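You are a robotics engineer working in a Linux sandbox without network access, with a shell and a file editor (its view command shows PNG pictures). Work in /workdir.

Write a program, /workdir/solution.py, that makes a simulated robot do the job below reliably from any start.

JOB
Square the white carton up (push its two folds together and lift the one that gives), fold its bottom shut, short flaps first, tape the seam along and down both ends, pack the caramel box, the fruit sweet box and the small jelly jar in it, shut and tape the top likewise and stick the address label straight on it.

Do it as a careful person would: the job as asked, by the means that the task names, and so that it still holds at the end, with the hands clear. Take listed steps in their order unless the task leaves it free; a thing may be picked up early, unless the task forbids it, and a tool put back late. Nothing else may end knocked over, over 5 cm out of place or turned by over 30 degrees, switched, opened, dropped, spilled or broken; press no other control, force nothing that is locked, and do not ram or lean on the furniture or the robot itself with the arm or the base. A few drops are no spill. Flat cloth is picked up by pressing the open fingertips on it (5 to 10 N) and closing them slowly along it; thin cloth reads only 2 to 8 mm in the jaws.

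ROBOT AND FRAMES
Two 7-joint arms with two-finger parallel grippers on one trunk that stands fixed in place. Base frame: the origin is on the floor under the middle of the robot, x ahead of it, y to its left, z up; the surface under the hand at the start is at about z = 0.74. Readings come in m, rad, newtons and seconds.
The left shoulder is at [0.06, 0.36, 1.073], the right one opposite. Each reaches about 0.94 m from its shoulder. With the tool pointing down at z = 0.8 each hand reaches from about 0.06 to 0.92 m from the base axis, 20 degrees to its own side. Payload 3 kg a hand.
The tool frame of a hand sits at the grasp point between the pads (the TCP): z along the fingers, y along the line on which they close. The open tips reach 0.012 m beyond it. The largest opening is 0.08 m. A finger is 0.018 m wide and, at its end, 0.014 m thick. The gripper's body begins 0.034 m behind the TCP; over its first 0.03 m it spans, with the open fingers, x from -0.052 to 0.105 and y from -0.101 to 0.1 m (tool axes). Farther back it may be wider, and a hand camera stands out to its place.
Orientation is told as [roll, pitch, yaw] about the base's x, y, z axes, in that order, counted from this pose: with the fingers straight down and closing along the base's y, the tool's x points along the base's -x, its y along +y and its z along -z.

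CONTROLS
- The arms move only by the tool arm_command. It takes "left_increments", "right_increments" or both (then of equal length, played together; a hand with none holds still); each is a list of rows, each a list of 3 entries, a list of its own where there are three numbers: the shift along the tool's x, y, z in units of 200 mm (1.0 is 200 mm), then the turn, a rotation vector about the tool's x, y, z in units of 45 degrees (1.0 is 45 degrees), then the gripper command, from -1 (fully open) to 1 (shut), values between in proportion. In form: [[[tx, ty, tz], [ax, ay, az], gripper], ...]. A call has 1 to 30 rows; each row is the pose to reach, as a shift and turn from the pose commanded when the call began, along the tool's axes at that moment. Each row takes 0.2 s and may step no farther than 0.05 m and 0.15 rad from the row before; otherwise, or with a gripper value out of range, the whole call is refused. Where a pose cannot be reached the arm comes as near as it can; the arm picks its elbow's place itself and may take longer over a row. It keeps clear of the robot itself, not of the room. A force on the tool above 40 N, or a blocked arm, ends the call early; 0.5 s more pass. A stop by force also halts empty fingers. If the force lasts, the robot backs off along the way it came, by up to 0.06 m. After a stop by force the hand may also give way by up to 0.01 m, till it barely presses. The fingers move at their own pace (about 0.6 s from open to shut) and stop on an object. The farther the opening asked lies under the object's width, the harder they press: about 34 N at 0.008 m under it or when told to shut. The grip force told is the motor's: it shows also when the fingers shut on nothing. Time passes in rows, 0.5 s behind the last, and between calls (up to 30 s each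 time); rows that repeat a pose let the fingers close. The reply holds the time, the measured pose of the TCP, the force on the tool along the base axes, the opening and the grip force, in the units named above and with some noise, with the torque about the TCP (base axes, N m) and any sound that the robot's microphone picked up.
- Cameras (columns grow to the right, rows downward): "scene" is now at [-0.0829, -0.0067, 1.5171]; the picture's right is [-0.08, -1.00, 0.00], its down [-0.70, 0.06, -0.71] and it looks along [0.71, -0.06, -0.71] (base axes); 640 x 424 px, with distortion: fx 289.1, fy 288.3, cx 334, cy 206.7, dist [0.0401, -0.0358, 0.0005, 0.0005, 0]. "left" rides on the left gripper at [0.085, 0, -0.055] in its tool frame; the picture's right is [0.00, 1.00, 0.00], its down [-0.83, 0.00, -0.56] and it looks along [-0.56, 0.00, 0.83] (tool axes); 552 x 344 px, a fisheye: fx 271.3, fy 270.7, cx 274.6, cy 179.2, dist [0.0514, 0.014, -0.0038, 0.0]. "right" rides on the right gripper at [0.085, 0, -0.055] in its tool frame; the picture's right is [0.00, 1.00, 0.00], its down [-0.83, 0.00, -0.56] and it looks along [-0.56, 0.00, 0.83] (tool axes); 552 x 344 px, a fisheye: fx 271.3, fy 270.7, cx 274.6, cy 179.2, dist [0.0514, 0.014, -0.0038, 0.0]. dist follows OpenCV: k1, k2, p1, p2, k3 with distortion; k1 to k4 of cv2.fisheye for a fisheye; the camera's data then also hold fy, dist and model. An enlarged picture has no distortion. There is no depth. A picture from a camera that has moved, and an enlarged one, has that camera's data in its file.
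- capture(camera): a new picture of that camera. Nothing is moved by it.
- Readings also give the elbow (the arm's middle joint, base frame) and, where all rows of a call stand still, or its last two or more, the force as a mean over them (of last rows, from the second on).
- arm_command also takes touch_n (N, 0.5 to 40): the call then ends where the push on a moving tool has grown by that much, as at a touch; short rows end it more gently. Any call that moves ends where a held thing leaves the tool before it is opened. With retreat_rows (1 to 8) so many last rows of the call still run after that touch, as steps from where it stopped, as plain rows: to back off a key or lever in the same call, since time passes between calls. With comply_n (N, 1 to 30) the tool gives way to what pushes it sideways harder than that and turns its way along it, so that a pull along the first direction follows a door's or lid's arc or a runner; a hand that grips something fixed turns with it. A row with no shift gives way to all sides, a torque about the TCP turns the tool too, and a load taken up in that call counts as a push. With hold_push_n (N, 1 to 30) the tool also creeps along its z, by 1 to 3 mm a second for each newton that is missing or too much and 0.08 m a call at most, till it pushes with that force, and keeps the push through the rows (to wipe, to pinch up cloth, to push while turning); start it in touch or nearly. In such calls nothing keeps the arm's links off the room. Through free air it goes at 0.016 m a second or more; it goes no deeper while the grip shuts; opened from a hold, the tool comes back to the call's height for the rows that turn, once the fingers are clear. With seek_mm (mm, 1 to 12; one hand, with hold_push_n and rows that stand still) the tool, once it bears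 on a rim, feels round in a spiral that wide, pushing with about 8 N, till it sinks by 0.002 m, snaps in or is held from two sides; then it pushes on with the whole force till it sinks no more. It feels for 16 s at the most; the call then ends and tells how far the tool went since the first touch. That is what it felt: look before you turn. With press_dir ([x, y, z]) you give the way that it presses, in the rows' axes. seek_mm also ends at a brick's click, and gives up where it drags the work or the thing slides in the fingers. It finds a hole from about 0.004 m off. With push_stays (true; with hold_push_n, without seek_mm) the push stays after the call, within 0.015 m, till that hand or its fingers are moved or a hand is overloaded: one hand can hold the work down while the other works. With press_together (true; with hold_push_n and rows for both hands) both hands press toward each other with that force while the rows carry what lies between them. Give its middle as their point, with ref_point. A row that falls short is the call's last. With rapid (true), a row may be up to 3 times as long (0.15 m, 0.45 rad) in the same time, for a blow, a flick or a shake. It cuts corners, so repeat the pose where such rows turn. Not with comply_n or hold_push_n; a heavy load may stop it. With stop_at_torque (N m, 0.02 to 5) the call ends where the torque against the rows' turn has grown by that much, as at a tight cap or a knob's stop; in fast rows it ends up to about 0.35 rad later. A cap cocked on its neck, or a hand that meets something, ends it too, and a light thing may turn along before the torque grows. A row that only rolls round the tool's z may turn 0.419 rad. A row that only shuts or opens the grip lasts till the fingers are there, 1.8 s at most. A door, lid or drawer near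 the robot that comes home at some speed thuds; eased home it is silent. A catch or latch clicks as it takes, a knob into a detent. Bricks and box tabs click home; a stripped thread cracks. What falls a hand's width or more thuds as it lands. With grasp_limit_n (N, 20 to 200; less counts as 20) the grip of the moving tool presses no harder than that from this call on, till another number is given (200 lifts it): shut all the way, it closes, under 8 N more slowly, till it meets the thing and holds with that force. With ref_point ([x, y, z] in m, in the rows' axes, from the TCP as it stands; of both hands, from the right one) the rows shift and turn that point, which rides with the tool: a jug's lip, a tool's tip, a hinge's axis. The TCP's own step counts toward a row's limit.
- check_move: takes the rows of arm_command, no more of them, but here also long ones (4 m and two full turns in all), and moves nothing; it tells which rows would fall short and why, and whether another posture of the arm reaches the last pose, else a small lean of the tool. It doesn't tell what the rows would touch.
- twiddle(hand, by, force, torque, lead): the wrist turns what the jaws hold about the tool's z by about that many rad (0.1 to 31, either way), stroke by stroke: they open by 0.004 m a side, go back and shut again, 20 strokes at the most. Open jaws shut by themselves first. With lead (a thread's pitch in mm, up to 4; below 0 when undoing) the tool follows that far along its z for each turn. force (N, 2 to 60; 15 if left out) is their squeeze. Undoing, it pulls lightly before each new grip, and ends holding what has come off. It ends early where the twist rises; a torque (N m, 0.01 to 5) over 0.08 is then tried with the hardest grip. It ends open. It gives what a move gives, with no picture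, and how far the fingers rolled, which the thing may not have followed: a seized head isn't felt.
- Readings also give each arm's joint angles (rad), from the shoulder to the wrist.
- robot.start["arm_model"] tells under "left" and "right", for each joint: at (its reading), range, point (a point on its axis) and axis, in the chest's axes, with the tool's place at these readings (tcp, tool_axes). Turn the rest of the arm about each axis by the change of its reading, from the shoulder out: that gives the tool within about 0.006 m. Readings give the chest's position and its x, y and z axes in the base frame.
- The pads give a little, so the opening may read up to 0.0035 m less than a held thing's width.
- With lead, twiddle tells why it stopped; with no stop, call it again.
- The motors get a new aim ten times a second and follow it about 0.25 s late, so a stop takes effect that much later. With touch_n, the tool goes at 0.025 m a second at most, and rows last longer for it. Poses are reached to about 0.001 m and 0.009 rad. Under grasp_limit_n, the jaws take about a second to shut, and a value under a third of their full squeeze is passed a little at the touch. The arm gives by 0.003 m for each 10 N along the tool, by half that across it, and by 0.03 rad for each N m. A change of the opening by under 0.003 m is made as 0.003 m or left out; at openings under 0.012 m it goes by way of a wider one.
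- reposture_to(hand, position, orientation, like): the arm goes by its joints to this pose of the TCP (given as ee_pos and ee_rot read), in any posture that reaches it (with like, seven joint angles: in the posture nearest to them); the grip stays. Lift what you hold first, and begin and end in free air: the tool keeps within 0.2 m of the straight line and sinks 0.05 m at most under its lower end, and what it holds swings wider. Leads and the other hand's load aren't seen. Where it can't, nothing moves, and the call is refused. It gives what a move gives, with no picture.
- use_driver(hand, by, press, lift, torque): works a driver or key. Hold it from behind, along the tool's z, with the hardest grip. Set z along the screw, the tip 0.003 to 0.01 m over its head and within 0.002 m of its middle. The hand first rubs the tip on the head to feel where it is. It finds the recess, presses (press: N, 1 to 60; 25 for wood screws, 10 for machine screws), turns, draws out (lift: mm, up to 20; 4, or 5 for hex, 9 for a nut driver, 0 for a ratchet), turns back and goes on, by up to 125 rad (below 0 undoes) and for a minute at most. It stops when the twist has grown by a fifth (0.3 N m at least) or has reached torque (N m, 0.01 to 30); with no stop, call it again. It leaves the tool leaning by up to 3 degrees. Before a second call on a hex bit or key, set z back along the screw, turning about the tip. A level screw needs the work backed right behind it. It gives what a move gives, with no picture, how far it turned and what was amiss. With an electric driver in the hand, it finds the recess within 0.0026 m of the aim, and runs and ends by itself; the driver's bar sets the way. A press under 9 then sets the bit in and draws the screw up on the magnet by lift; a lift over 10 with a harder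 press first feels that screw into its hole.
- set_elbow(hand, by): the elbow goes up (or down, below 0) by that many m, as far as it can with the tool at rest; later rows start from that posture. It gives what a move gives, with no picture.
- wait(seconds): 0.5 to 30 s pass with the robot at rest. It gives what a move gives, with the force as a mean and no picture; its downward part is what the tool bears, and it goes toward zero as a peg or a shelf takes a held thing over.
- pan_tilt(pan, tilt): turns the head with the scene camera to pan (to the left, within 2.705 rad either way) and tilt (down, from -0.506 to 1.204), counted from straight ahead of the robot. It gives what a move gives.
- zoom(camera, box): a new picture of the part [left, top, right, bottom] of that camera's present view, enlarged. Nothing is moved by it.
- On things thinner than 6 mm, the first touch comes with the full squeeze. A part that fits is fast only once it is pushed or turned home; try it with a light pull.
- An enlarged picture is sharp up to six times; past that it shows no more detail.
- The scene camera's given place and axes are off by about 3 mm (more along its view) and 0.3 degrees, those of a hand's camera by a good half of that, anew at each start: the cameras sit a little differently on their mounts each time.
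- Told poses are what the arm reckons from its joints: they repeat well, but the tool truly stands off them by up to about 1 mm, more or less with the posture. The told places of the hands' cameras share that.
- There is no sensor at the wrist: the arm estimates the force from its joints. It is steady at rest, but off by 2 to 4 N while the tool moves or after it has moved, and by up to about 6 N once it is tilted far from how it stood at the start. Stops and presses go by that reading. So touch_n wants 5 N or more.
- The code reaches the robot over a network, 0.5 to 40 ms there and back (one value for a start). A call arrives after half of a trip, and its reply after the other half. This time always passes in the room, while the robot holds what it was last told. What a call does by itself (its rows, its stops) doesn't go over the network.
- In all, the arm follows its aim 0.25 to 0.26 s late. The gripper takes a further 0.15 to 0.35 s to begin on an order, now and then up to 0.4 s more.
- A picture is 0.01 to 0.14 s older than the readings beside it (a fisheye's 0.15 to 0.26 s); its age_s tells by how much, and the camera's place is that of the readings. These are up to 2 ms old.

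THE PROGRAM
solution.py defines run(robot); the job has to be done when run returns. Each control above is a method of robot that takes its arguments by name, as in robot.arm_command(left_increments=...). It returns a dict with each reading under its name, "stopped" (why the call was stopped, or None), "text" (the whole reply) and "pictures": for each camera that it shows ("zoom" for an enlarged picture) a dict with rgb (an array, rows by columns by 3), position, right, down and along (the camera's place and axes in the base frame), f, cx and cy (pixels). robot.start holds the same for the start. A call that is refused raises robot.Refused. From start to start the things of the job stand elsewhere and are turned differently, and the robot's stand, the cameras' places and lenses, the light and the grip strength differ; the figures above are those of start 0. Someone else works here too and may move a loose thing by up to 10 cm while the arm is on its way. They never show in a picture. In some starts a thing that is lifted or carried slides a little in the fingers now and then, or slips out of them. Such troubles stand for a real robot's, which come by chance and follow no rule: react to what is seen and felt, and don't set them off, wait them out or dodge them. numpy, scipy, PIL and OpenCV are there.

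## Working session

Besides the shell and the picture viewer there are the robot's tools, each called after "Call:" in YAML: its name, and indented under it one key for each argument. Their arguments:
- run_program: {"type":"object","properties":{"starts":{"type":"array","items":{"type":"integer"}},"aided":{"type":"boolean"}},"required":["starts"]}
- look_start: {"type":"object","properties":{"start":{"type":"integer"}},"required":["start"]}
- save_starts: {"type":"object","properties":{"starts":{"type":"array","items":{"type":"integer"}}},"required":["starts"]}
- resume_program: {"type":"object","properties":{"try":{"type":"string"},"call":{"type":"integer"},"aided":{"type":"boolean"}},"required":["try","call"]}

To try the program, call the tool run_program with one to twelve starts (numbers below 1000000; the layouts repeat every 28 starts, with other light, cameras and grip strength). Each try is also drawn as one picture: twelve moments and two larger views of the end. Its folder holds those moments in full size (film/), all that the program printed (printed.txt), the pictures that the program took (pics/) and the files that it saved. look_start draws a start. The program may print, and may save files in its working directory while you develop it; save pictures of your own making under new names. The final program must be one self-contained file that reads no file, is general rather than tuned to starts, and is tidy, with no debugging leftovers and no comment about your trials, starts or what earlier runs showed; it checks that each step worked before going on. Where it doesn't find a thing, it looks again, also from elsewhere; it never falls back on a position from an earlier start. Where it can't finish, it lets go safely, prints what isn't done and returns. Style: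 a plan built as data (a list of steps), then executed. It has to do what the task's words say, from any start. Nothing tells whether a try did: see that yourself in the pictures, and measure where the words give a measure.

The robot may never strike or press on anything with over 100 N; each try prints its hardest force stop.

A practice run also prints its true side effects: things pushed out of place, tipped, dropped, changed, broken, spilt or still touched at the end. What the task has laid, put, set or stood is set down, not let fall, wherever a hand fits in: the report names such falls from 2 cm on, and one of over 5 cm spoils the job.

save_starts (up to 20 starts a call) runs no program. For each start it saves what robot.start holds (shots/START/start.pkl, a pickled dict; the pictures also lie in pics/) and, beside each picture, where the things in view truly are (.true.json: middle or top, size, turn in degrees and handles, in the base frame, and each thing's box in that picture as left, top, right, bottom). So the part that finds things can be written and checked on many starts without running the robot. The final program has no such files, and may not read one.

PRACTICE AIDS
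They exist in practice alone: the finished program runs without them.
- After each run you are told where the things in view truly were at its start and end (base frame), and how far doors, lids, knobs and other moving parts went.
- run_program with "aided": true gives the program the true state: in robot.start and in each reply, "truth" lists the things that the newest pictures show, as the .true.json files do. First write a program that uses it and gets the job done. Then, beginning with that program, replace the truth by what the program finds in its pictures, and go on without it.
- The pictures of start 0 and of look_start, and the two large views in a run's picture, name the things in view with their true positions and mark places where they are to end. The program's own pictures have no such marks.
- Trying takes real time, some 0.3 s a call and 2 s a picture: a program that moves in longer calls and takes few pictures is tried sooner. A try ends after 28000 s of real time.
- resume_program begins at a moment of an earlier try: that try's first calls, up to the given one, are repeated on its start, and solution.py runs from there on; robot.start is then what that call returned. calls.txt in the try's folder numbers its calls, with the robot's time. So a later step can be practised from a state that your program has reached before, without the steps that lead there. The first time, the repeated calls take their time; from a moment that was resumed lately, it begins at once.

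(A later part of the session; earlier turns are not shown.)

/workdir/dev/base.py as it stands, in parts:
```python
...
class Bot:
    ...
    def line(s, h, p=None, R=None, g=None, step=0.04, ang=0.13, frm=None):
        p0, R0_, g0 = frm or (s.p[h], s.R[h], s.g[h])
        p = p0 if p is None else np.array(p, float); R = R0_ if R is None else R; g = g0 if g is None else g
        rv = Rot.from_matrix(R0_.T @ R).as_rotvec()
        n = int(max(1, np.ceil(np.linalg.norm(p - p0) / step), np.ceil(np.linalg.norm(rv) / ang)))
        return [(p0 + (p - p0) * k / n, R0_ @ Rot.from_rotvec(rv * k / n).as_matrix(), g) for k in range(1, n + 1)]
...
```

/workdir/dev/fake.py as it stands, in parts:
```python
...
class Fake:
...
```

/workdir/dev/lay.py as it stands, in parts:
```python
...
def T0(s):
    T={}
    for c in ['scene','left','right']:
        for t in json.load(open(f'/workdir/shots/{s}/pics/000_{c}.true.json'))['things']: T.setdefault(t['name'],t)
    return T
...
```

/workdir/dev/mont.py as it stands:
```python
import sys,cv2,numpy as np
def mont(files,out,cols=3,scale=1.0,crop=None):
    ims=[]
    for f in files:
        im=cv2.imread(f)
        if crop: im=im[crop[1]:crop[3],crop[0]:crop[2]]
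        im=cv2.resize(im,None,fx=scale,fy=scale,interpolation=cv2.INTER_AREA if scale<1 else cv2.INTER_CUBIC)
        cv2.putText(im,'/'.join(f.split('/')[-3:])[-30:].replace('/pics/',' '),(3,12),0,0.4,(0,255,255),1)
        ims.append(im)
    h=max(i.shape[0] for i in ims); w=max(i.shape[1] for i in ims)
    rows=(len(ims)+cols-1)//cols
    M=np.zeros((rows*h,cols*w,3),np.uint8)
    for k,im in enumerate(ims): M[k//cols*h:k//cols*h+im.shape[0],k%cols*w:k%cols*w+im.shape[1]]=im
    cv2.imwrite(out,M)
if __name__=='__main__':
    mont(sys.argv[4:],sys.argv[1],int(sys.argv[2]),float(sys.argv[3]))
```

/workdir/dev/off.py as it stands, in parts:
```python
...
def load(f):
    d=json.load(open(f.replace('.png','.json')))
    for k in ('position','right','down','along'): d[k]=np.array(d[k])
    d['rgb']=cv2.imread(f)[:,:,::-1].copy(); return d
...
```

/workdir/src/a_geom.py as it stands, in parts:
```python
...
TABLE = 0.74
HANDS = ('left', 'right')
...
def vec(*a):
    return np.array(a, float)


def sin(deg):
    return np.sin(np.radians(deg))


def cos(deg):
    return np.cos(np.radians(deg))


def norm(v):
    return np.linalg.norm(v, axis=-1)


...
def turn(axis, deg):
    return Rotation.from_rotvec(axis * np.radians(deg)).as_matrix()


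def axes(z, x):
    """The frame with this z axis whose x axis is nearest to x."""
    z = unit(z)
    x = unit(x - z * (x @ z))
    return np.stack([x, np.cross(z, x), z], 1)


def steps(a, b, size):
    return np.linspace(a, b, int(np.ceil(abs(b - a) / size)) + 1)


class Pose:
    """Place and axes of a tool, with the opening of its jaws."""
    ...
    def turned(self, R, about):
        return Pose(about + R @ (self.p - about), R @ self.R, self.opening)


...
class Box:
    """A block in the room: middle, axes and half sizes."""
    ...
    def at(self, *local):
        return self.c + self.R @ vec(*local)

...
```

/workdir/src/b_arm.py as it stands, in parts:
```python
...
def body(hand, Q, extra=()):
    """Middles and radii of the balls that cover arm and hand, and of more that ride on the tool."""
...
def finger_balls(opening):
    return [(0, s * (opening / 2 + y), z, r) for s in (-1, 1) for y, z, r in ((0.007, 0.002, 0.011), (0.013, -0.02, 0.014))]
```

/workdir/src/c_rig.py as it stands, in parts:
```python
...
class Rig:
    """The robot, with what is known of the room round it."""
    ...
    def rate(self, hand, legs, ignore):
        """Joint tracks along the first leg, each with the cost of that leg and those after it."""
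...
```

View /workdir/view/m.png

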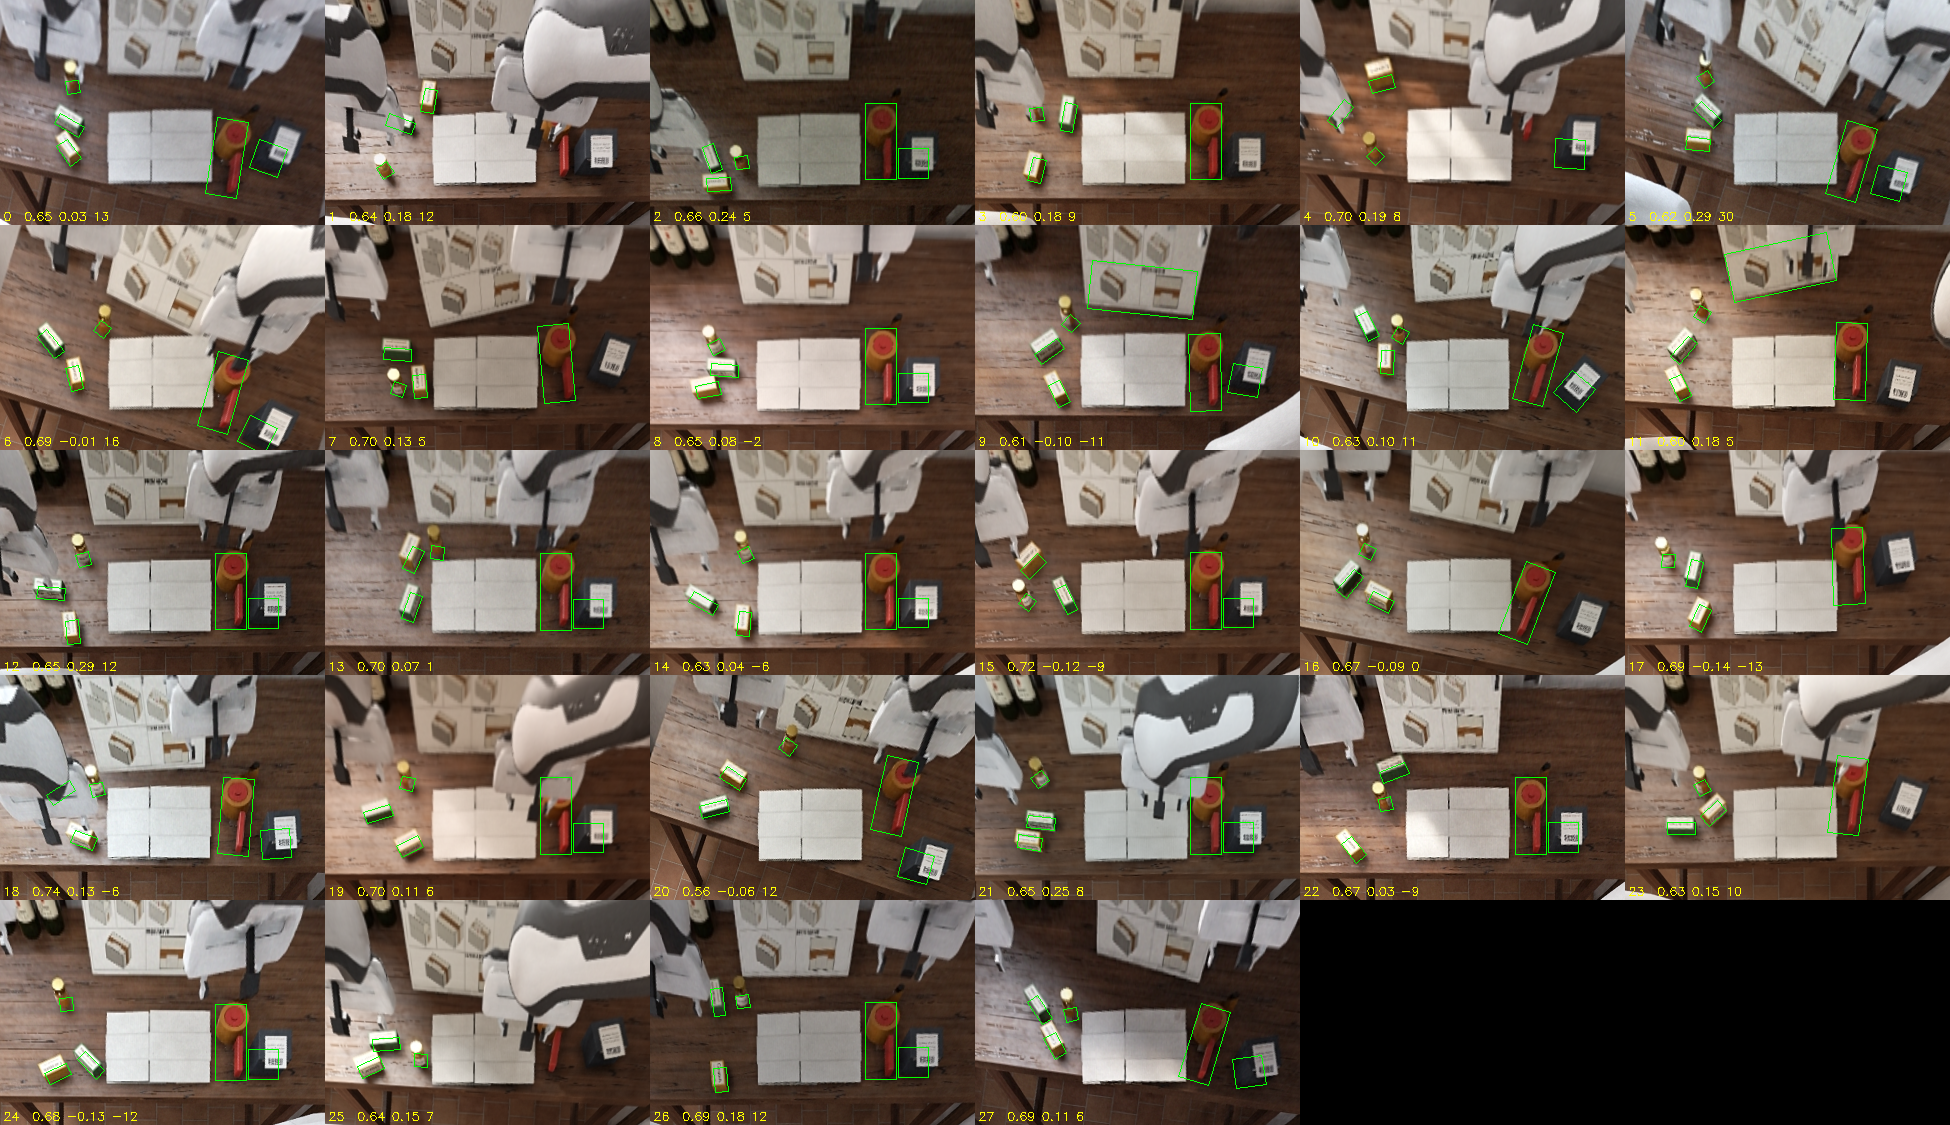

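```bash
cd /workdir && cat dev/e_short2.py; sed -n '/^def run/,$p' runs/027_start20/solution.py; cut -c1-110 runs/026_start20/printed.txt | head -20;  cut -c1-110 runs/027_start20/printed.txt | head -20; sed -n '/^def run/,$p' runs/030_start20/solution.py; sed -n '/^def run/,$p' runs/031_start20/solution.py; sed -n '/^def run/,$p' runs/014_start20/solution.py
```

```text
Z = A(0, 0, 1)
def run(robot):
    b = Bot(robot); b.skip = []
    c, C, th, _ = ctrue(b.last); u = A(*C[:2, 0], 0); w = np.cross(Z, u)
    S = {'left': -1, 'right': 1}
    def pose(s, a, r=0.05, out=0.0, up=0.0):
        r = np.interp(a, [90, 130, 160], [0.05, 0.042, 0.034])
        R = tool(-Z * cs(10) - s * u * sn(10), w)
        k = np.sign(R[:, 1] @ (-s * u))
        d = Z * cs(a) - s * u * sn(a); n = s * u * cs(a) + Z * sn(a)
        tips = [R @ A(0, k * y, 0.012) for y in (0.04, 0.054)]
        tip = min(tips, key=lambda t: t @ n)
        P = c + s * u * (0.12 + out) + Z * (0.0495 + up) - w * 0.026 + d * r + n * 0.0035
        return P - n * (tip @ n) - d * (np.mean(tips, 0) @ d), R, 0.08
    def arc(a0, a1, **kw):
        r = b.path(**{h: [pose(S[h], a) for a in np.linspace(a0, a1, int(abs(a1 - a0) / 4) + 2)] for h in S}, **kw); say(b, 'arc %d' % a1); return r['stopped']
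    arc(50, 130)
    for a in range(130, 175, 10):
        if arc(a, a + 10, touch_n=15): break
    arc(a, 50)
def run(robot):
    b = Bot(robot); b.skip = []
    c, C, th, _ = ctrue(b.last); u = A(*C[:2, 0], 0); w = np.cross(Z, u)
    S = {'left': 1, 'right': -1}
    def pose(s, a, r=0.047, out=0.0, up=0.0):
        t = 0 if s > 0 else 50
        R = tool(-Z * cs(t) - s * w * sn(t), s * w)
        d = Z * cs(a) - s * w * sn(a); n = s * w * cs(a) + Z * sn(a)
        tips = [R @ A(x, 0, 0.012) for x in (-0.0088, 0.0088)]
        tip = min(tips, key=lambda t: t @ n)
        P = c + s * w * (0.085 + out) + Z * (0.053 + up) + d * r + n * 0.0035
        return P - n * (tip @ n) - d * (np.mean(tips, 0) @ d), R, 0.08
    def both(f, step=0.04, **kw): return b.path(**{h: b.line(h, *f(S[h]), step=step) for h in S}, **kw)
    b.path(left=b.line('left', b.p['left'] + Z * 0.1 - u * 0.1), right=b.line('right', b.p['right'] + Z * 0.1 + u * 0.05 - w * 0.05))
    b.go('right', [0.45, -0.4, 1.1], R0)
    b.last = robot.reposture_to(hand='right', position=[0.45, -0.4, 1.1], orientation=[0, 0, 0], like=[0, -0.3, 0, 2.3, 0, 1.1, 0]); b.sync('right')
    both(lambda s: pose(s, 0, out=0.03, up=0.06))
    both(lambda s: pose(s, 0, out=0.02), 0.02)
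    def arc(a0, a1):
        r = b.path(**{h: [pose(S[h], a) for a in np.linspace(a0, a1, int(abs(a1 - a0) / 4) + 2)] for h in S}); say(b, 'arc %d' % a1)
        return r['stopped']
    for a0, a1 in ((0, 30), (30, 60), (60, 90), (90, 95), (95, 100), (100, 20)):
        if arc(a0, a1): break
    both(lambda s: pose(s, 20, out=0.01, up=0.06))
    b.go('right', [0.45, -0.4, 1.1], R0)
    zoomat(b, 'scene', c, 0.22)
    print(b.last['left_joint angles'], b.last['right_joint angles'])
arc 130 FL [ 2.  -4.3  3.6] FR [-1.8  3.1  1.7] fbf=1 lbf=123 rbf=123 th=89.5 c=[ 0.598 -0.09   0.879] u=[ 0.5
arc 50 FL [0.9 0.7 0.9] FR [ 0.6  1.9 -1.2] fbf=1 lbf=68 rbf=68 th=89.6 c=[ 0.598 -0.09   0.879] u=[ 0.56 -0.8
arc 130 FL [ 1.  -1.1  5.3] FR [-0.9  4.1  1.2] fbf=1 lbf=125 rbf=124 th=89.5 c=[ 0.598 -0.09   0.879] u=[ 0.5
arc 50 FL [-0.6  0.5 -0.7] FR [ 1.4  1.8 -0.1] fbf=1 lbf=70 rbf=70 th=89.6 c=[ 0.598 -0.09   0.879] u=[ 0.56 -
arc 130 FL [ 1.1 -1.3  3.6] FR [-1.   4.4  2.7] fbf=1 lbf=123 rbf=124 th=89.5 c=[ 0.598 -0.09   0.879] u=[ 0.5
arc 50 FL [-2.   0.2  0.3] FR [ 0.1  0.8 -0.6] fbf=1 lbf=71 rbf=71 th=89.6 c=[ 0.598 -0.09   0.879] u=[ 0.56 -
arc 130 FL [ 2.9 -3.5  2.7] FR [-1.4  4.3  2.4] fbf=1 lbf=124 rbf=123 th=89.6 c=[ 0.598 -0.09   0.879] u=[ 0.5
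hold FL [ 2.5 -3.   2.9] FR [-1.1  4.1  2.6] fbf=1 lbf=124 rbf=123 th=89.6 c=[ 0.598 -0.09   0.879] u=[ 0.56 -
hold FL [ 2.3 -2.8  3.1] FR [-0.8  4.1  2.8] fbf=1 lbf=124 rbf=123 th=89.6 c=[ 0.598 -0.09   0.879] u=[ 0.56 -
hold FL [ 2.2 -2.7  3.4] FR [-0.7  4.   2.9] fbf=1 lbf=124 rbf=123 th=89.6 c=[ 0.598 -0.09   0.879] u=[ 0.56 -
arc 50 FL [-0.9  0.7 -0.1] FR [ 1.4  1.2 -1. ] fbf=1 lbf=74 rbf=74 th=89.7 c=[ 0.599 -0.09   0.879] u=[ 0.56 -
arc 150 FL [ 1.3 -2.3  3.3] FR [-1.9  4.5  0.5] fbf=1 lbf=141 rbf=142 th=89.5 c=[ 0.599 -0.09   0.879] u=[ 0.5
arc 50 FL [ 0.1 -0.2  0.4] FR [ 1.6  0.1 -0.6] fbf=1 lbf=80 rbf=80 th=89.5 c=[ 0.599 -0.09   0.879] u=[ 0.57 -
arc 160 FL [ 1.4 -3.9  1.7] FR [-2.1  4.7 -0.3] fbf=1 lbf=152 rbf=152 th=89.6 c=[ 0.598 -0.088  0.879] u=[ 0.5
arc 50 FL [-1.1  0.1  1.1] FR [ 0.7  0.6 -0.8] fbf=1 lbf=86 rbf=86 th=89.7 c=[ 0.599 -0.09   0.879] u=[ 0.57 -
arc 170 FL [ 0.8 -5.2  5.1] FR [-1.8  5.   0.1] fbf=1 lbf=165 rbf=164 th=89.7 c=[ 0.599 -0.09   0.879] u=[ 0.5
arc 50 FL [ 0.6 -0.7  1.2] FR [ 1.6  0.4 -0.4] fbf=1 lbf=93 rbf=92 th=89.7 c=[ 0.599 -0.09   0.879] u=[ 0.56 -
arc 30 FL [5.7 3.9 1.7] FR [-5.1 -2.8  3.9] bbf=25 fbf=29 lbf=93 rbf=92 th=89.7 c=[ 0.599 -0.09   0.879] u=[ 0
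arc 60 FL [2.5 4.2 5.3] FR [-7.  -3.6  7.7] bbf=61 fbf=55 lbf=93 rbf=92 th=89.8 c=[ 0.601 -0.089  0.879] u=[ 0
arc 90 FL [ 0.4 -0.9  4.1] FR [-2.7 -0.2  7.5] bbf=89 fbf=86 lbf=93 rbf=92 th=89.6 c=[ 0.601 -0.089  0.879] u=
arc 95 FL [ 0.1 -1.   7.9] FR [-1.8  0.5 12.1] bbf=90 fbf=90 lbf=93 rbf=92 th=89.6 c=[ 0.603 -0.087  0.879] u=
arc 100 FL [-1.3 -1.2 15.1] FR [-2.  -0.2 20.8] bbf=90 fbf=90 lbf=93 rbf=92 th=89.6 c=[ 0.604 -0.087  0.879] u
arc 20 FL [-3.  -1.6  0.9] FR [ 0.3 -1.1  0.1] bbf=50 fbf=50 lbf=93 rbf=92 th=89.4 c=[ 0.601 -0.088  0.879] u=
  CHECK {('right', 'reach'): (np.float64(-0.16564028266542105), 8)}
[0.215, 0.689, 0.55, 1.206, -0.347, 1.339, -1.796] [2.286, 0.239, -2.292, 2.327, -2.218, -0.572, 2.072]
def run(robot):
    robot, rig, g = scene20(robot)
    Rg = turn(Z, -1); og = vec(0.759, -0.453, 0.769)
    rig.room['gun'] = Box(og, Rg, (0.154, 0.063, 0.029)); rig.room['carton 2'] = Box(g.o, g.C, (0.125, 0.09, 0.06))
    grip = Pose(og + Rg @ GRIP, Rg @ GT, 0.04)
    rig.approach('right', [grip + Z * 0.08, grip], ['gun']); say(rig, 'over')
    rig.move('right', grip + Z * 0.015, step=0.01); rig.move('right', grip, step=0.003, touch_n=8); print(rig.pose('right').p - grip.p)
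    rig.jaws('right', 0); print(rig.width('right'), rig.reading['right_grasp_force'])
    rig.move('right', grip.jaws(0) + Z * 0.1, step=0.01); del rig.room['gun']; rig.load['right'] = gun_load()
    robot.capture(camera='right'); rig.reading = robot.wait(seconds=0.5); g.say('lifted')
    rig.approach('left', [g.hold(-0.075, 0.08), g.hold(-0.075)], ['carton']); say(rig, 'over'); del rig.room['carton 2']
    rig.move('left', g.hold(-0.075, 0.0), step=0.005); rig.play({'left': [rig.pose('left')] * 5}, hold_push_n=18, push_stays=True, press_dir=(rig.pose('left').R.T @ -Z).tolist()); g.say('held')
    path = [g.gun(0.17, -0.05, 140), g.gun(0.136, 0, 140), g.gun(0.12, 0.0125, 115), g.gun(0.04, 0.0125, 115)]
    rig.approach('right', path, ['carton', 'arm']); g.say('ready'); print(rig.joints('left'), rig.joints('right'))
    robot.capture(camera='left'); zoomat(rig, 'scene', g.at(0.1, 0, 0), 0.15)
def run(robot):
    robot, rig, g = scene20(robot)
    rig.load['right'] = gun_load(); rig.opening['right'] = 0
    rig.move('right', g.gun(0.143, -0.05, 140), step=0.005); g.say('near')
    for a in (0.138, 0.136, 0.134, 0.132):
        rig.move('right', g.gun(a, -0.05, 140), step=0.002); g.say('in %.3f' % a)
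    for h in (-0.04, -0.02, -0.006):
        rig.move('right', g.gun(0.132, h, 140), step=0.003); g.say('up %.3f' % h)
    rig.play({'right': [g.gun(0.1205 + 0.0125 * cos(a), -0.003 + 0.0125 * sin(a), 140 - 25 * a / 90) for a in range(0, 91, 5)]}); g.say('corner')
    zoomat(rig, 'scene', g.at(0.1, 0, 0), 0.08)
    for a in (0.1, 0.05):
        rig.move('right', g.gun(a, 0.0095, 115), step=0.004); g.say('along %.3f' % a)
    zoomat(rig, 'scene', g.at(0.1, 0, 0), 0.08); robot.capture(camera='left')
    print(list(robot.T))
def run(robot):
    b = Bot(robot)
    C = Rz(-78); u, v, w = C.T; o = A(0.555, -0.053, 0.74)
    at = lambda a, c, d: o + C @ A(a, c, d)
    RR = tool(-w * cs(25) - u * sn(25), -u)
    def now(): return truth(b.last)['white carton left wall']['now']
    def fold(a): return at(0.1195 + 0.17 * cs(a), -0.01, 0.0035 + 0.17 * sn(a)) - RR @ A(0.0088, 0, 0.012)
    def arc(a0, a1): 
        b.path(right=[(fold(a), RR, 0.0) for a in np.linspace(a0, a1, int(abs(a1 - a0) / 1.5) + 2)[1:]]); r = b.last
        print(a1, now(), (C.T @ r['left_ft_force']).round(1), (C.T @ r['right_ft_force']).round(1), (C.T @ (truth(r)['white carton inside']['top'] - o)).round(3))
    arc(6, 10); arc(10, 20); arc(20, 35); arc(35, 50); arc(50, 65)
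    RL = tool(-w * cs(21) + u * sn(21), -u)
    b.skip = ['table']
    b.go('left', b.p['left'] + b.R['left'] @ A(0.0088, 0, 0.012) - RL @ A(0.0088, 0, 0.012), RL)
    arc(65, 80); arc(80, 90)
    zoomat(b, 'scene', at(0.0, 0, 0.08), 0.2)
    for a in range(90, 35, -10): arc(a, a - 10)
    zoomat(b, 'scene', at(0.0, 0, 0.08), 0.2)
```

```bash
cd /workdir && cat > src/e_paths.py <<'EOF'
# ---------------------------------------------------------------- paths of the hands
# A standing carton is a Box round its walls with the axes u (along the seam, to the right), w (away) and up.

LONG, WIDE, HIGH, FLAP, CARD = 0.12, 0.085, 0.053, 0.084, 0.0035    # half lengths of the walls; flap; thickness
SIDE = {'left': -1, 'right': 1}
TIP, TIP_HALF, TIP_THICK = 0.012, 0.0088, 0.014
GUN_GRIP, GUN_ROLLER = vec(-0.041, -0.018, 0), vec(0.141, -0.05, 0)
GUN_TOOL = axes(vec(sin(25), 0, -cos(25)), X)


def leaning(toward, deg, camera):
    """Tool axes with the fingers down and the wrist leaning toward a level direction."""
    return axes(-Z * cos(deg) - toward * sin(deg), camera)


def on_flap(hinge, out, angle, reach, R, corners):
    """The open hand with these corners of its fingertips on the outside of a flap that is folded so far."""
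    along, normal = Z * cos(angle) - out * sin(angle), out * cos(angle) + Z * sin(angle)
    corners = np.array(corners) @ R.T
    return Pose(hinge + along * (reach - corners.mean(0) @ along) + normal * (CARD - (corners @ normal).min()), R, 0.08)


def short_flap_path(carton, hand, lean, camera, end=170):
    u, w, _ = carton.R.T
    out = SIDE[hand] * u
    R = leaning(out, lean, camera * w)
    inward = -np.sign(R[:, 1] @ out)
    hinge = carton.c + out * LONG - w * camera * 0.026 + Z * (HIGH - CARD)
    arc = [on_flap(hinge, out, a, np.interp(a, [90, 130, 160], [0.05, 0.042, 0.034]), R,
                   [(0, inward * y, TIP) for y in (0.04, 0.04 + TIP_THICK)]) for a in steps(0, end, 4)]
    return [arc[0] + out * 0.025] + arc


def long_flap_path(carton, hand, lean, camera, end=92):
    out = -SIDE[hand] * carton.R[:, 1]
    R = leaning(out, lean, camera * out)
    arc = [on_flap(carton.c + out * WIDE + Z * HIGH, out, a, 0.047, R, [(x, 0, TIP) for x in (-TIP_HALF, TIP_HALF)])
           for a in steps(0, end, 4)]
    return [arc[0] + out * 0.025] + arc


def gun_at(carton, along, height, tilt):
    """The hand that has the roller at this place over the seam; the tilt is the handle's, from the left end upward."""
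    u, w, _ = carton.R.T
    R = axes(-w, u * cos(tilt) - Z * sin(tilt))
    return Pose(carton.at(along, 0, HIGH + CARD + height) + R @ (GUN_GRIP - GUN_ROLLER), R @ GUN_TOOL)


def tip_over_path(carton, hand, slant, first, camera):
    u, w, _ = carton.R.T
    out, back = SIDE[hand] * u, Z * cos(first) - w * sin(first)
    R = axes(-out * cos(slant) - back * sin(slant), camera * back)
    grip = Pose(carton.c + out * (LONG + CARD) - R @ vec(camera * TIP_HALF, 0, TIP), R, 0.04)
    path = [grip + out * 0.03, grip]
    for a in steps(0, 90, 4):
        rise = TABLE + (HIGH + FLAP) * cos(a) + (WIDE + CARD) * sin(a) + 0.015 - carton.c[2]
        path.append(grip.turned(turn(u, -a), carton.c) + Z * rise)
    return path + [path[-1] - Z * 0.015, path[-1] - Z * 0.015 + out * 0.03]


EOF
cat > /tmp/a.py <<'EOF'
exec(open('/workdir/dev/fake.py').read()); exec(open('/workdir/src/e_paths.py').read())
import sys, itertools
rig = Rig(Fake())
def carton(x, y, h, z):
    c = Box((x, y, z), turn(Z, h), (0.1235, 0.0885, 0.053)); rig.room['carton'] = Box((x, y, 0.84), c.R, (0.125, 0.09, z + 0.137 - 0.84)); return c
def cost(h, p):
    t, c = rig.rate(h, [p[:1] + p[1::4] + p[-1:]], ('carton', 'arm')); return c.min() if len(c) else np.inf
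for z in (0.879, 0.797):
  for x, y in ((0.55, -0.1), (0.55, 0.1), (0.68, -0.1), (0.68, 0.1)):
    for hd in (-40, -55, -70):
        c = carton(x, y, hd, z); out = []
        for name, f, var in (('short', short_flap_path, list(itertools.product((10, 20), (1, -1)))), ('long', long_flap_path, [(0, 1), (20, 1), (50, 1), (55, -1)])) + ((('tip', tip_over_path, [(30, 75, 1), (30, 90, 1), (30, 60, 1)]),) if z > 0.8 else ()):
            for h in HANDS: out.append(name[0] + h[0] + ' ' + ' '.join('%3.1f' % v if v < 9 else ' - ' for v in [cost(h, f(c, h, *v)) for v in var]))
        print(z, x, y, hd, ' | '.join(out), sep='\t'); sys.stdout.flush()
EOF
time python3 /tmp/a.py
```

```text
0.879	0.55	-0.1	-40	sl 0.2 0.2 0.2 0.3 | sr 0.7 0.3 0.7 0.3 | ll 0.1 0.2 0.2 0.2 | lr 0.1 0.2 0.3 0.3 | tl  -   -   -  | tr  -  0.3  - 
0.879	0.55	-0.1	-55	sl 0.2 0.2 0.2 0.2 | sr 0.6 0.3 0.6 0.3 | ll 0.2 0.2 0.2 0.4 | lr 0.1 0.3 0.4 0.5 | tl  -   -   -  | tr 0.3 0.2 0.3
0.879	0.55	-0.1	-70	sl 0.3 0.2 0.3 0.3 | sr 0.5 0.3 0.5 0.3 | ll 0.2 0.2  -   -  | lr 0.1 0.3 0.7 0.6 | tl  -   -   -  | tr 0.3 0.3 0.3
0.879	0.55	0.1	-40	sl 0.5 0.6 0.9 0.9 | sr 0.6 0.4 0.6 0.4 | ll 0.2 0.2 0.2 0.2 | lr 0.1 0.1 0.4 0.4 | tl  -   -   -  | tr  -   -   - 
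0.879	0.55	0.1	-55	sl 0.4 0.3 0.6 0.4 | sr 0.5 0.3 0.5 0.3 | ll 0.2 0.2 0.3 0.2 | lr 0.1 0.1 0.4 0.3 | tl 1.3 1.3 1.2 | tr 0.3 0.3 0.3
0.879	0.55	0.1	-70	sl 0.3 0.3 0.4 0.3 | sr 0.4 0.4 0.4 0.4 | ll 0.2 0.2 0.7  -  | lr 0.1 0.2 0.4 0.2 | tl 0.5 0.5 0.4 | tr 0.3 0.3 0.3
0.879	0.68	-0.1	-40	sl 0.2 0.2 0.2 0.2 | sr 1.6  -   -   -  | ll 0.2  -   -   -  | lr 0.1 0.1 0.2 0.3 | tl 1.6  -  1.8 | tr  -   -   - 
0.879	0.68	-0.1	-55	sl 0.2 0.2 0.2 0.2 | sr 0.6 0.4 0.7  -  | ll  -   -   -   -  | lr 0.0 0.1 0.3 0.3 | tl  -   -   -  | tr  -   -   - 
0.879	0.68	-0.1	-70	sl 0.2 0.2 0.3 0.2 | sr 0.6 0.3 0.6 0.3 | ll  -   -   -   -  | lr 0.1 0.1 0.4 0.4 | tl 1.1 1.1 0.9 | tr 0.3 0.3  - 
0.879	0.68	0.1	-40	sl 0.2 0.2 0.3 0.2 | sr  -   -   -   -  | ll 0.2 0.2  -   -  | lr 0.1 0.1 0.2 0.3 | tl  -   -   -  | tr  -   -   - 
0.879	0.68	0.1	-55	sl 0.3 0.3 0.3 0.3 | sr 0.6  -  0.6  -  | ll 0.2  -   -   -  | lr 0.1 0.1 0.3 0.3 | tl 1.1 1.1 1.0 | tr  -   -   - 
0.879	0.68	0.1	-70	sl 0.3 0.3 0.3 0.3 | sr 0.5 0.4 0.5 0.4 | ll 0.3  -   -   -  | lr 0.1 0.1 0.3 0.3 | tl 0.3 0.4 0.3 | tr 0.3 0.3  - 
0.797	0.55	-0.1	-40	sl 0.2 0.3 0.2 0.3 | sr 0.6 0.3 0.6 0.3 | ll 0.1 0.2 0.2 0.2 | lr 0.1 0.2 0.4 0.3
0.797	0.55	-0.1	-55	sl 0.2 0.2 0.3 0.2 | sr 0.6 0.3 0.6 0.3 | ll 0.2 0.2 0.2 0.2 | lr 0.1 0.3 0.5 0.9
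0.797	0.55	-0.1	-70	sl 0.2 0.2 0.3 0.2 | sr 0.5 0.3 0.5 0.3 | ll 0.2 0.2  -   -  | lr 0.1 0.3 0.7 0.8
0.797	0.55	0.1	-40	sl 0.7 0.8 0.5 0.7 | sr 0.6 0.4 0.6 0.4 | ll 0.2 0.2 0.2 0.2 | lr 0.1 0.1 0.4 0.5
0.797	0.55	0.1	-55	sl 0.5 0.4 0.7 0.5 | sr 0.5 0.3 0.5 0.3 | ll 0.2 0.2 0.3 0.2 | lr 0.1 0.2 0.4 0.4
0.797	0.55	0.1	-70	sl 0.3 0.3 0.3 0.3 | sr 0.4 0.4 0.4 0.4 | ll 0.2 0.2 0.3  -  | lr 0.1 0.2 0.4 0.3
0.797	0.68	-0.1	-40	sl 0.2 0.2 0.2 0.2 | sr 1.4  -   -   -  | ll 0.2  -   -   -  | lr 0.1 0.1 0.3 0.3
0.797	0.68	-0.1	-55	sl 0.2 0.2 0.2 0.2 | sr 0.6 0.4 0.7 0.6 | ll  -   -   -   -  | lr 0.1 0.1 0.4 0.3
0.797	0.68	-0.1	-70	sl 0.2 0.2 0.2 0.2 | sr 0.6 0.3 0.6 0.3 | ll  -   -   -   -  | lr 0.1 0.1 0.4 0.6
0.797	0.68	0.1	-40	sl 0.2 0.2 0.3 0.2 | sr  -   -   -   -  | ll 0.2 0.2  -   -  | lr 0.1 0.1 0.3 0.3
0.797	0.68	0.1	-55	sl 0.3 0.2 0.3 0.2 | sr 0.6  -  0.6  -  | ll 0.2 0.3  -   -  | lr 0.1 0.1 0.4 0.3
0.797	0.68	0.1	-70	sl 0.3 0.3 0.3 0.3 | sr 0.5 0.4 0.5 0.4 | ll 0.2  -   -   -  | lr 0.1 0.2 0.4 0.3
real	0m26.013s
user	0m26.078s
sys	0m0.075s
```

```bash
cd /workdir && python3 dev/mont.py view/m.png 4 0.75 $(for s in 2 4 5 10 15 17 18 22 24 26 27 7; do echo shots/$s/pics/000_scene.png; done); cat shots/0/pics/000_scene.json; echo; cat shots/0/pics/000_left.json; echo; python3 -c "
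import pickle; d=pickle.load(open('shots/0/start.pkl','rb')); print([k for k in d]); print({k:v for k,v in d['pictures']['left'].items() if k!='rgb'})"; cat runs/039_start20/pics/066_zoom.json
```

```text
{"position": [-0.0829, -0.0067, 1.5171], "right": [-0.0814, -0.9967, 0.0], "down": [-0.7042, 0.0575, -0.7076], "along": [0.7053, -0.0576, -0.7066], "f": 289.1, "cx": 334.0, "cy": 206.7, "fy": 288.3, "dist": [0.0401, -0.0358, 0.0005, 0.0005, 0], "model": "radial", "age_s": 0.038}
{"position": [0.4152, 0.2412, 1.1031], "right": [0.0008, 1.0, -0.0002], "down": [0.8263, -0.0006, 0.5632], "along": [0.5632, -0.0006, -0.8263], "f": 271.3, "cx": 274.6, "cy": 179.2, "fy": 270.7, "dist": [0.0514, 0.014, -0.0038, 0.0], "model": "fisheye", "age_s": 0.231}
['stopped', 'text', 'time', 'left_ee_pos', 'left_ee_rot', 'left_ft_force', 'left_torque', 'left_grip_width', 'left_grasp_force', 'left_joint angles', 'left_elbow', 'right_ee_pos', 'right_ee_rot', 'right_ft_force', 'right_torque', 'right_grip_width', 'right_grasp_force', 'right_joint angles', 'right_elbow', 'chest position', 'chest axes', 'head pan, tilt', 'pictures', 'arm_model']
{'position': array([0.4152, 0.2412, 1.1031]), 'right': array([ 8.e-04,  1.e+00, -2.e-04]), 'down': array([ 8.263e-01, -6.000e-04,  5.632e-01]), 'along': array([ 5.632e-01, -6.000e-04, -8.263e-01]), 'f': 271.3, 'cx': 274.6, 'cy': 179.2, 'fy': 270.7, 'dist': array([ 0.0514,  0.014 , -0.0038,  0.    ]), 'model': 'fisheye', 'age_s': 0.231}
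{"position": [0.5707, 0.1019, 0.9133], "right": [0.9995, 0.0303, 0.0005], "down": [0.0091, -0.3174, 0.9483], "along": [0.0289, -0.9478, -0.3174], "f": 936.0, "cx": 274.1, "cy": 402.7, "age_s": 0.237}
```

View /workdir/view/m.png

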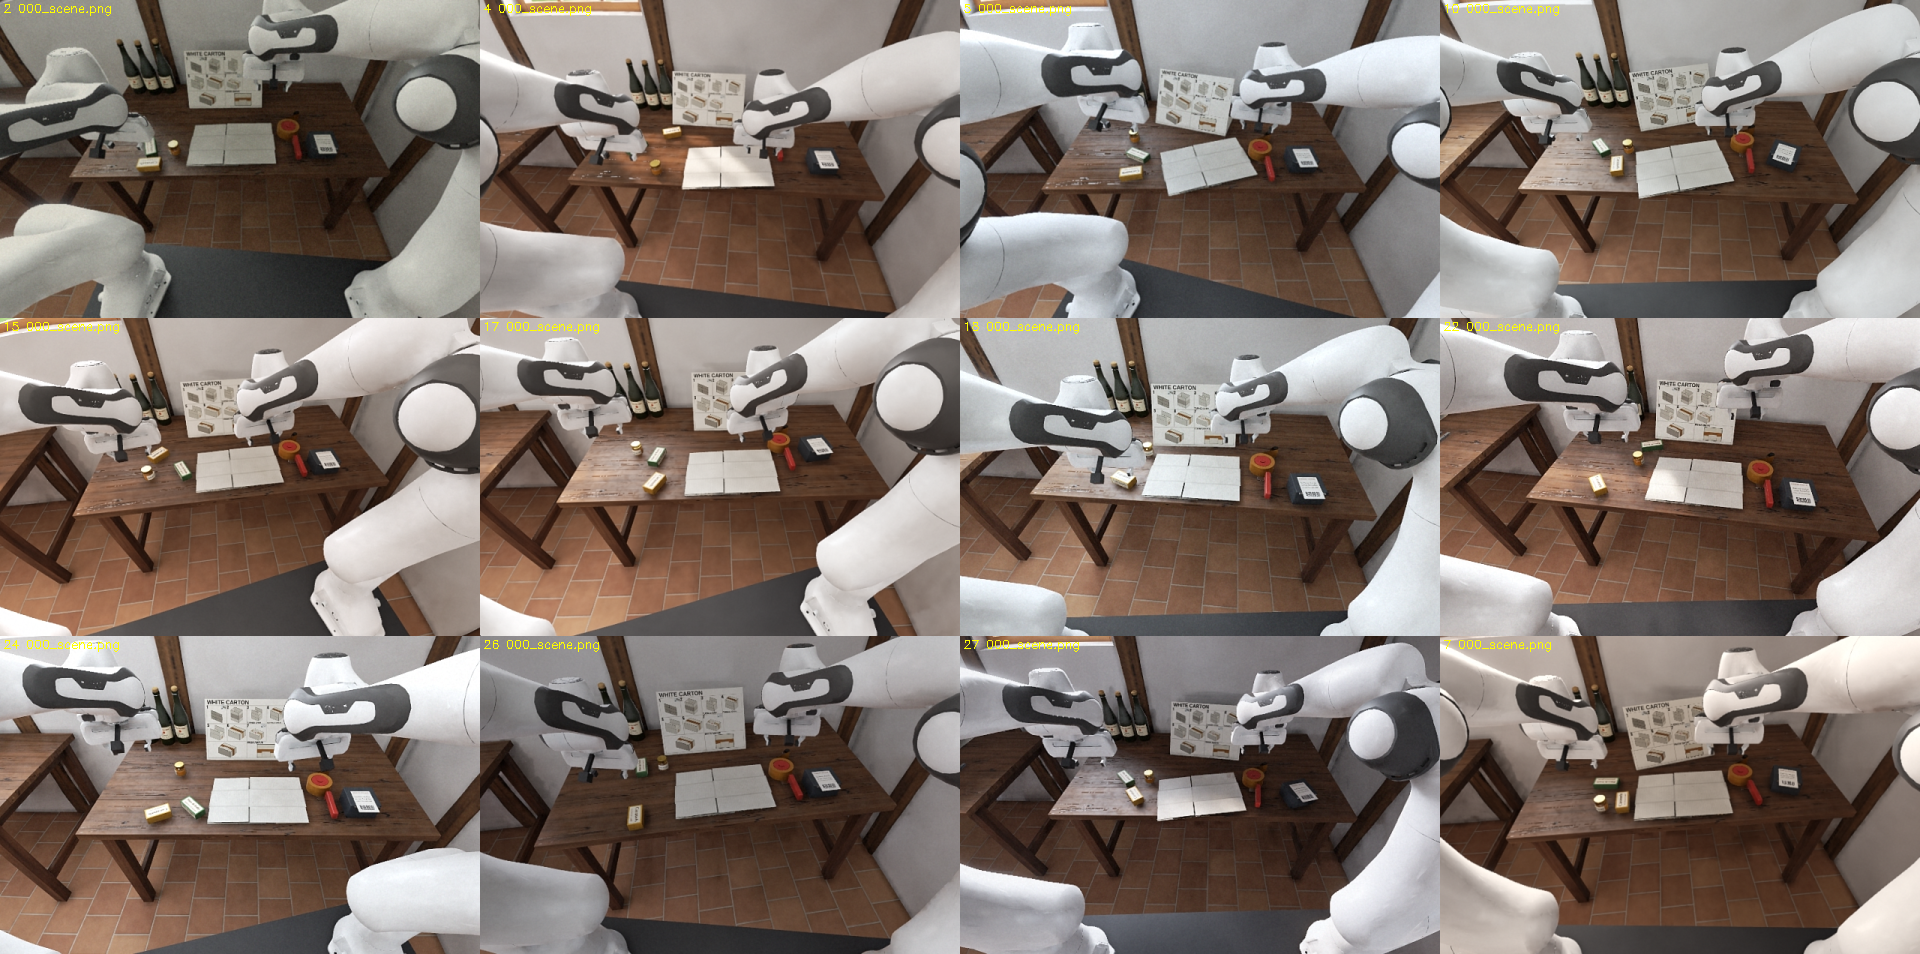

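```bash
cd /workdir && cat > src/d_view.py <<'EOF'
# ---------------------------------------------------------------- pictures

class View:
    """A picture with its camera and the balls that cover the robot's own parts."""

    def __init__(self, picture, middles, radii):
        self.data = picture
        self.eye = np.array(picture['position'])
        self.R = np.array([picture['right'], picture['down'], picture['along']])
        self.rgb = np.asarray(picture['rgb'], np.float32)
        outside = norm(middles - self.eye) > radii + 0.01
        self.middles, self.radii = middles[outside] - self.eye, radii[outside]

    def pixels(self, points):
        local = (points - self.eye) @ self.R.T
        x, y = np.moveaxis(local[..., :2] / np.maximum(local[..., 2:], 1e-3), -1, 0)
        r2 = x * x + y * y + 1e-12
        k = self.data.get('dist')
        if self.data.get('model') == 'fisheye':
            t = np.arctan(np.sqrt(r2))
            x, y = np.array([x, y]) * t * np.polyval([*k[::-1], 1], t * t) / np.sqrt(r2)
        elif k is not None:
            scale = np.polyval([k[4], k[1], k[0], 1], np.minimum(r2, 2.2))
            x, y = (x * scale + 2 * k[2] * x * y + k[3] * (r2 + 2 * x * x),
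                    y * scale + 2 * k[3] * x * y + k[2] * (r2 + 2 * y * y))
        return self.data['cx'] + self.data['f'] * x, self.data['cy'] + self.data.get('fy', self.data['f']) * y

    def hidden(self, points):
        rays = (points - self.eye).astype(np.float32)
        far = norm(rays)
        hit = np.zeros(far.shape, bool)
        for middle, radius in zip(self.middles.astype(np.float32), self.radii):
            depth = rays @ middle / far
            hit |= (depth > np.sqrt(middle @ middle - radius ** 2)) & (depth < far)
        return hit

    def colours(self, points):
        """The colour in which each point shows; not a number outside the picture or behind the robot."""
        x, y = self.pixels(points)
        rgb = np.stack([ndimage.map_coordinates(self.rgb[..., i], [y, x], order=1, cval=np.nan) for i in range(3)], -1)
        rgb[self.hidden(points)] = np.nan
        return rgb


def plane(box, size):
    """A grid of points over the top of a box."""
    a, b = (np.arange(-h, h + size / 2, size) for h in box.half[:2])
    return box.at(0, 0, box.half[2]) + a[:, None, None] * box.R[:, 0] + b[:, None] * box.R[:, 1]


EOF
cat > dev/offl.py <<'EOF'
import json, glob, pickle, os, sys, time
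exec(''.join(open(f).read() for f in sorted(glob.glob('/workdir/src/*.py'))))
np.set_printoptions(suppress=True, linewidth=200)
from PIL import Image
def loadpic(f):
    d = json.load(open(f[:-4] + '.json')); d['rgb'] = np.array(Image.open(f).convert('RGB')); return d
def robot_balls(ql, qr, op=(0.08, 0.08)):
    B = [body(h, np.array(q)[None], finger_balls(o)) for h, q, o in zip(HANDS, (ql, qr), op)]
    return np.vstack([b[0][0] for b in B]), np.hstack([b[1] for b in B])
def startview(s, cam='scene'):
    d = pickle.load(open(f'/workdir/shots/{s}/start.pkl', 'rb'))
    return View(d['pictures'][cam], *robot_balls(d['left_joint angles'], d['right_joint angles']))
def T0(s):
    T = {}
    for c in ['scene', 'left', 'right']:
        for t in json.load(open(f'/workdir/shots/{s}/pics/000_{c}.true.json'))['things']: T.setdefault(t['name'], t)
    return T
def u8(a): return np.ascontiguousarray(np.nan_to_num(a).clip(0, 255).astype(np.uint8))
def sheet(ims, cols, name='view/m.png', labels=None):
    H = max(i.shape[0] for i in ims); W = max(i.shape[1] for i in ims)
    out = np.zeros((-(-len(ims) // cols) * H, cols * W, 3), np.uint8)
    for k, im in enumerate(ims):
        im = u8(im if im.ndim == 3 else np.dstack([im] * 3))
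        if labels is not None: cv2.putText(im, str(labels[k]), (3, 12), 0, 0.42, (255, 255, 0), 1)
        out[k // cols * H:k // cols * H + im.shape[0], k % cols * W:k % cols * W + im.shape[1]] = im
    Image.fromarray(out).save('/workdir/' + name)
EOF
cat > /tmp/a.py <<'EOF'
exec(open('/workdir/dev/offl.py').read())
ims = []
for s in (5, 12, 21, 17):
    v = startview(s)
    for z in (0.74, 0.0):
        im = u8(v.colours(plane(Box((0.8, 0, z), np.eye(3), (0.9, 1.3, 0)), 0.005))[::-1, ::-1] * 1.4)
        for y in np.arange(-1.2, 1.3, 0.2): cv2.line(im, (int((1.3 - y) / 0.005), 0), (int((1.3 - y) / 0.005), 400), (0, 255, 0) if abs(y) < 0.01 else (0, 120, 120))
        for x in np.arange(0, 1.7, 0.5): cv2.line(im, (0, int((1.7 - x) / 0.005)), (600, int((1.7 - x) / 0.005)), (0, 120, 120))
        ims.append(im)
sheet(ims[::2] + ims[1::2], 4)
EOF
time python3 /tmp/a.py
```

```text
real	0m1.156s
user	0m1.223s
sys	0m0.108s
```

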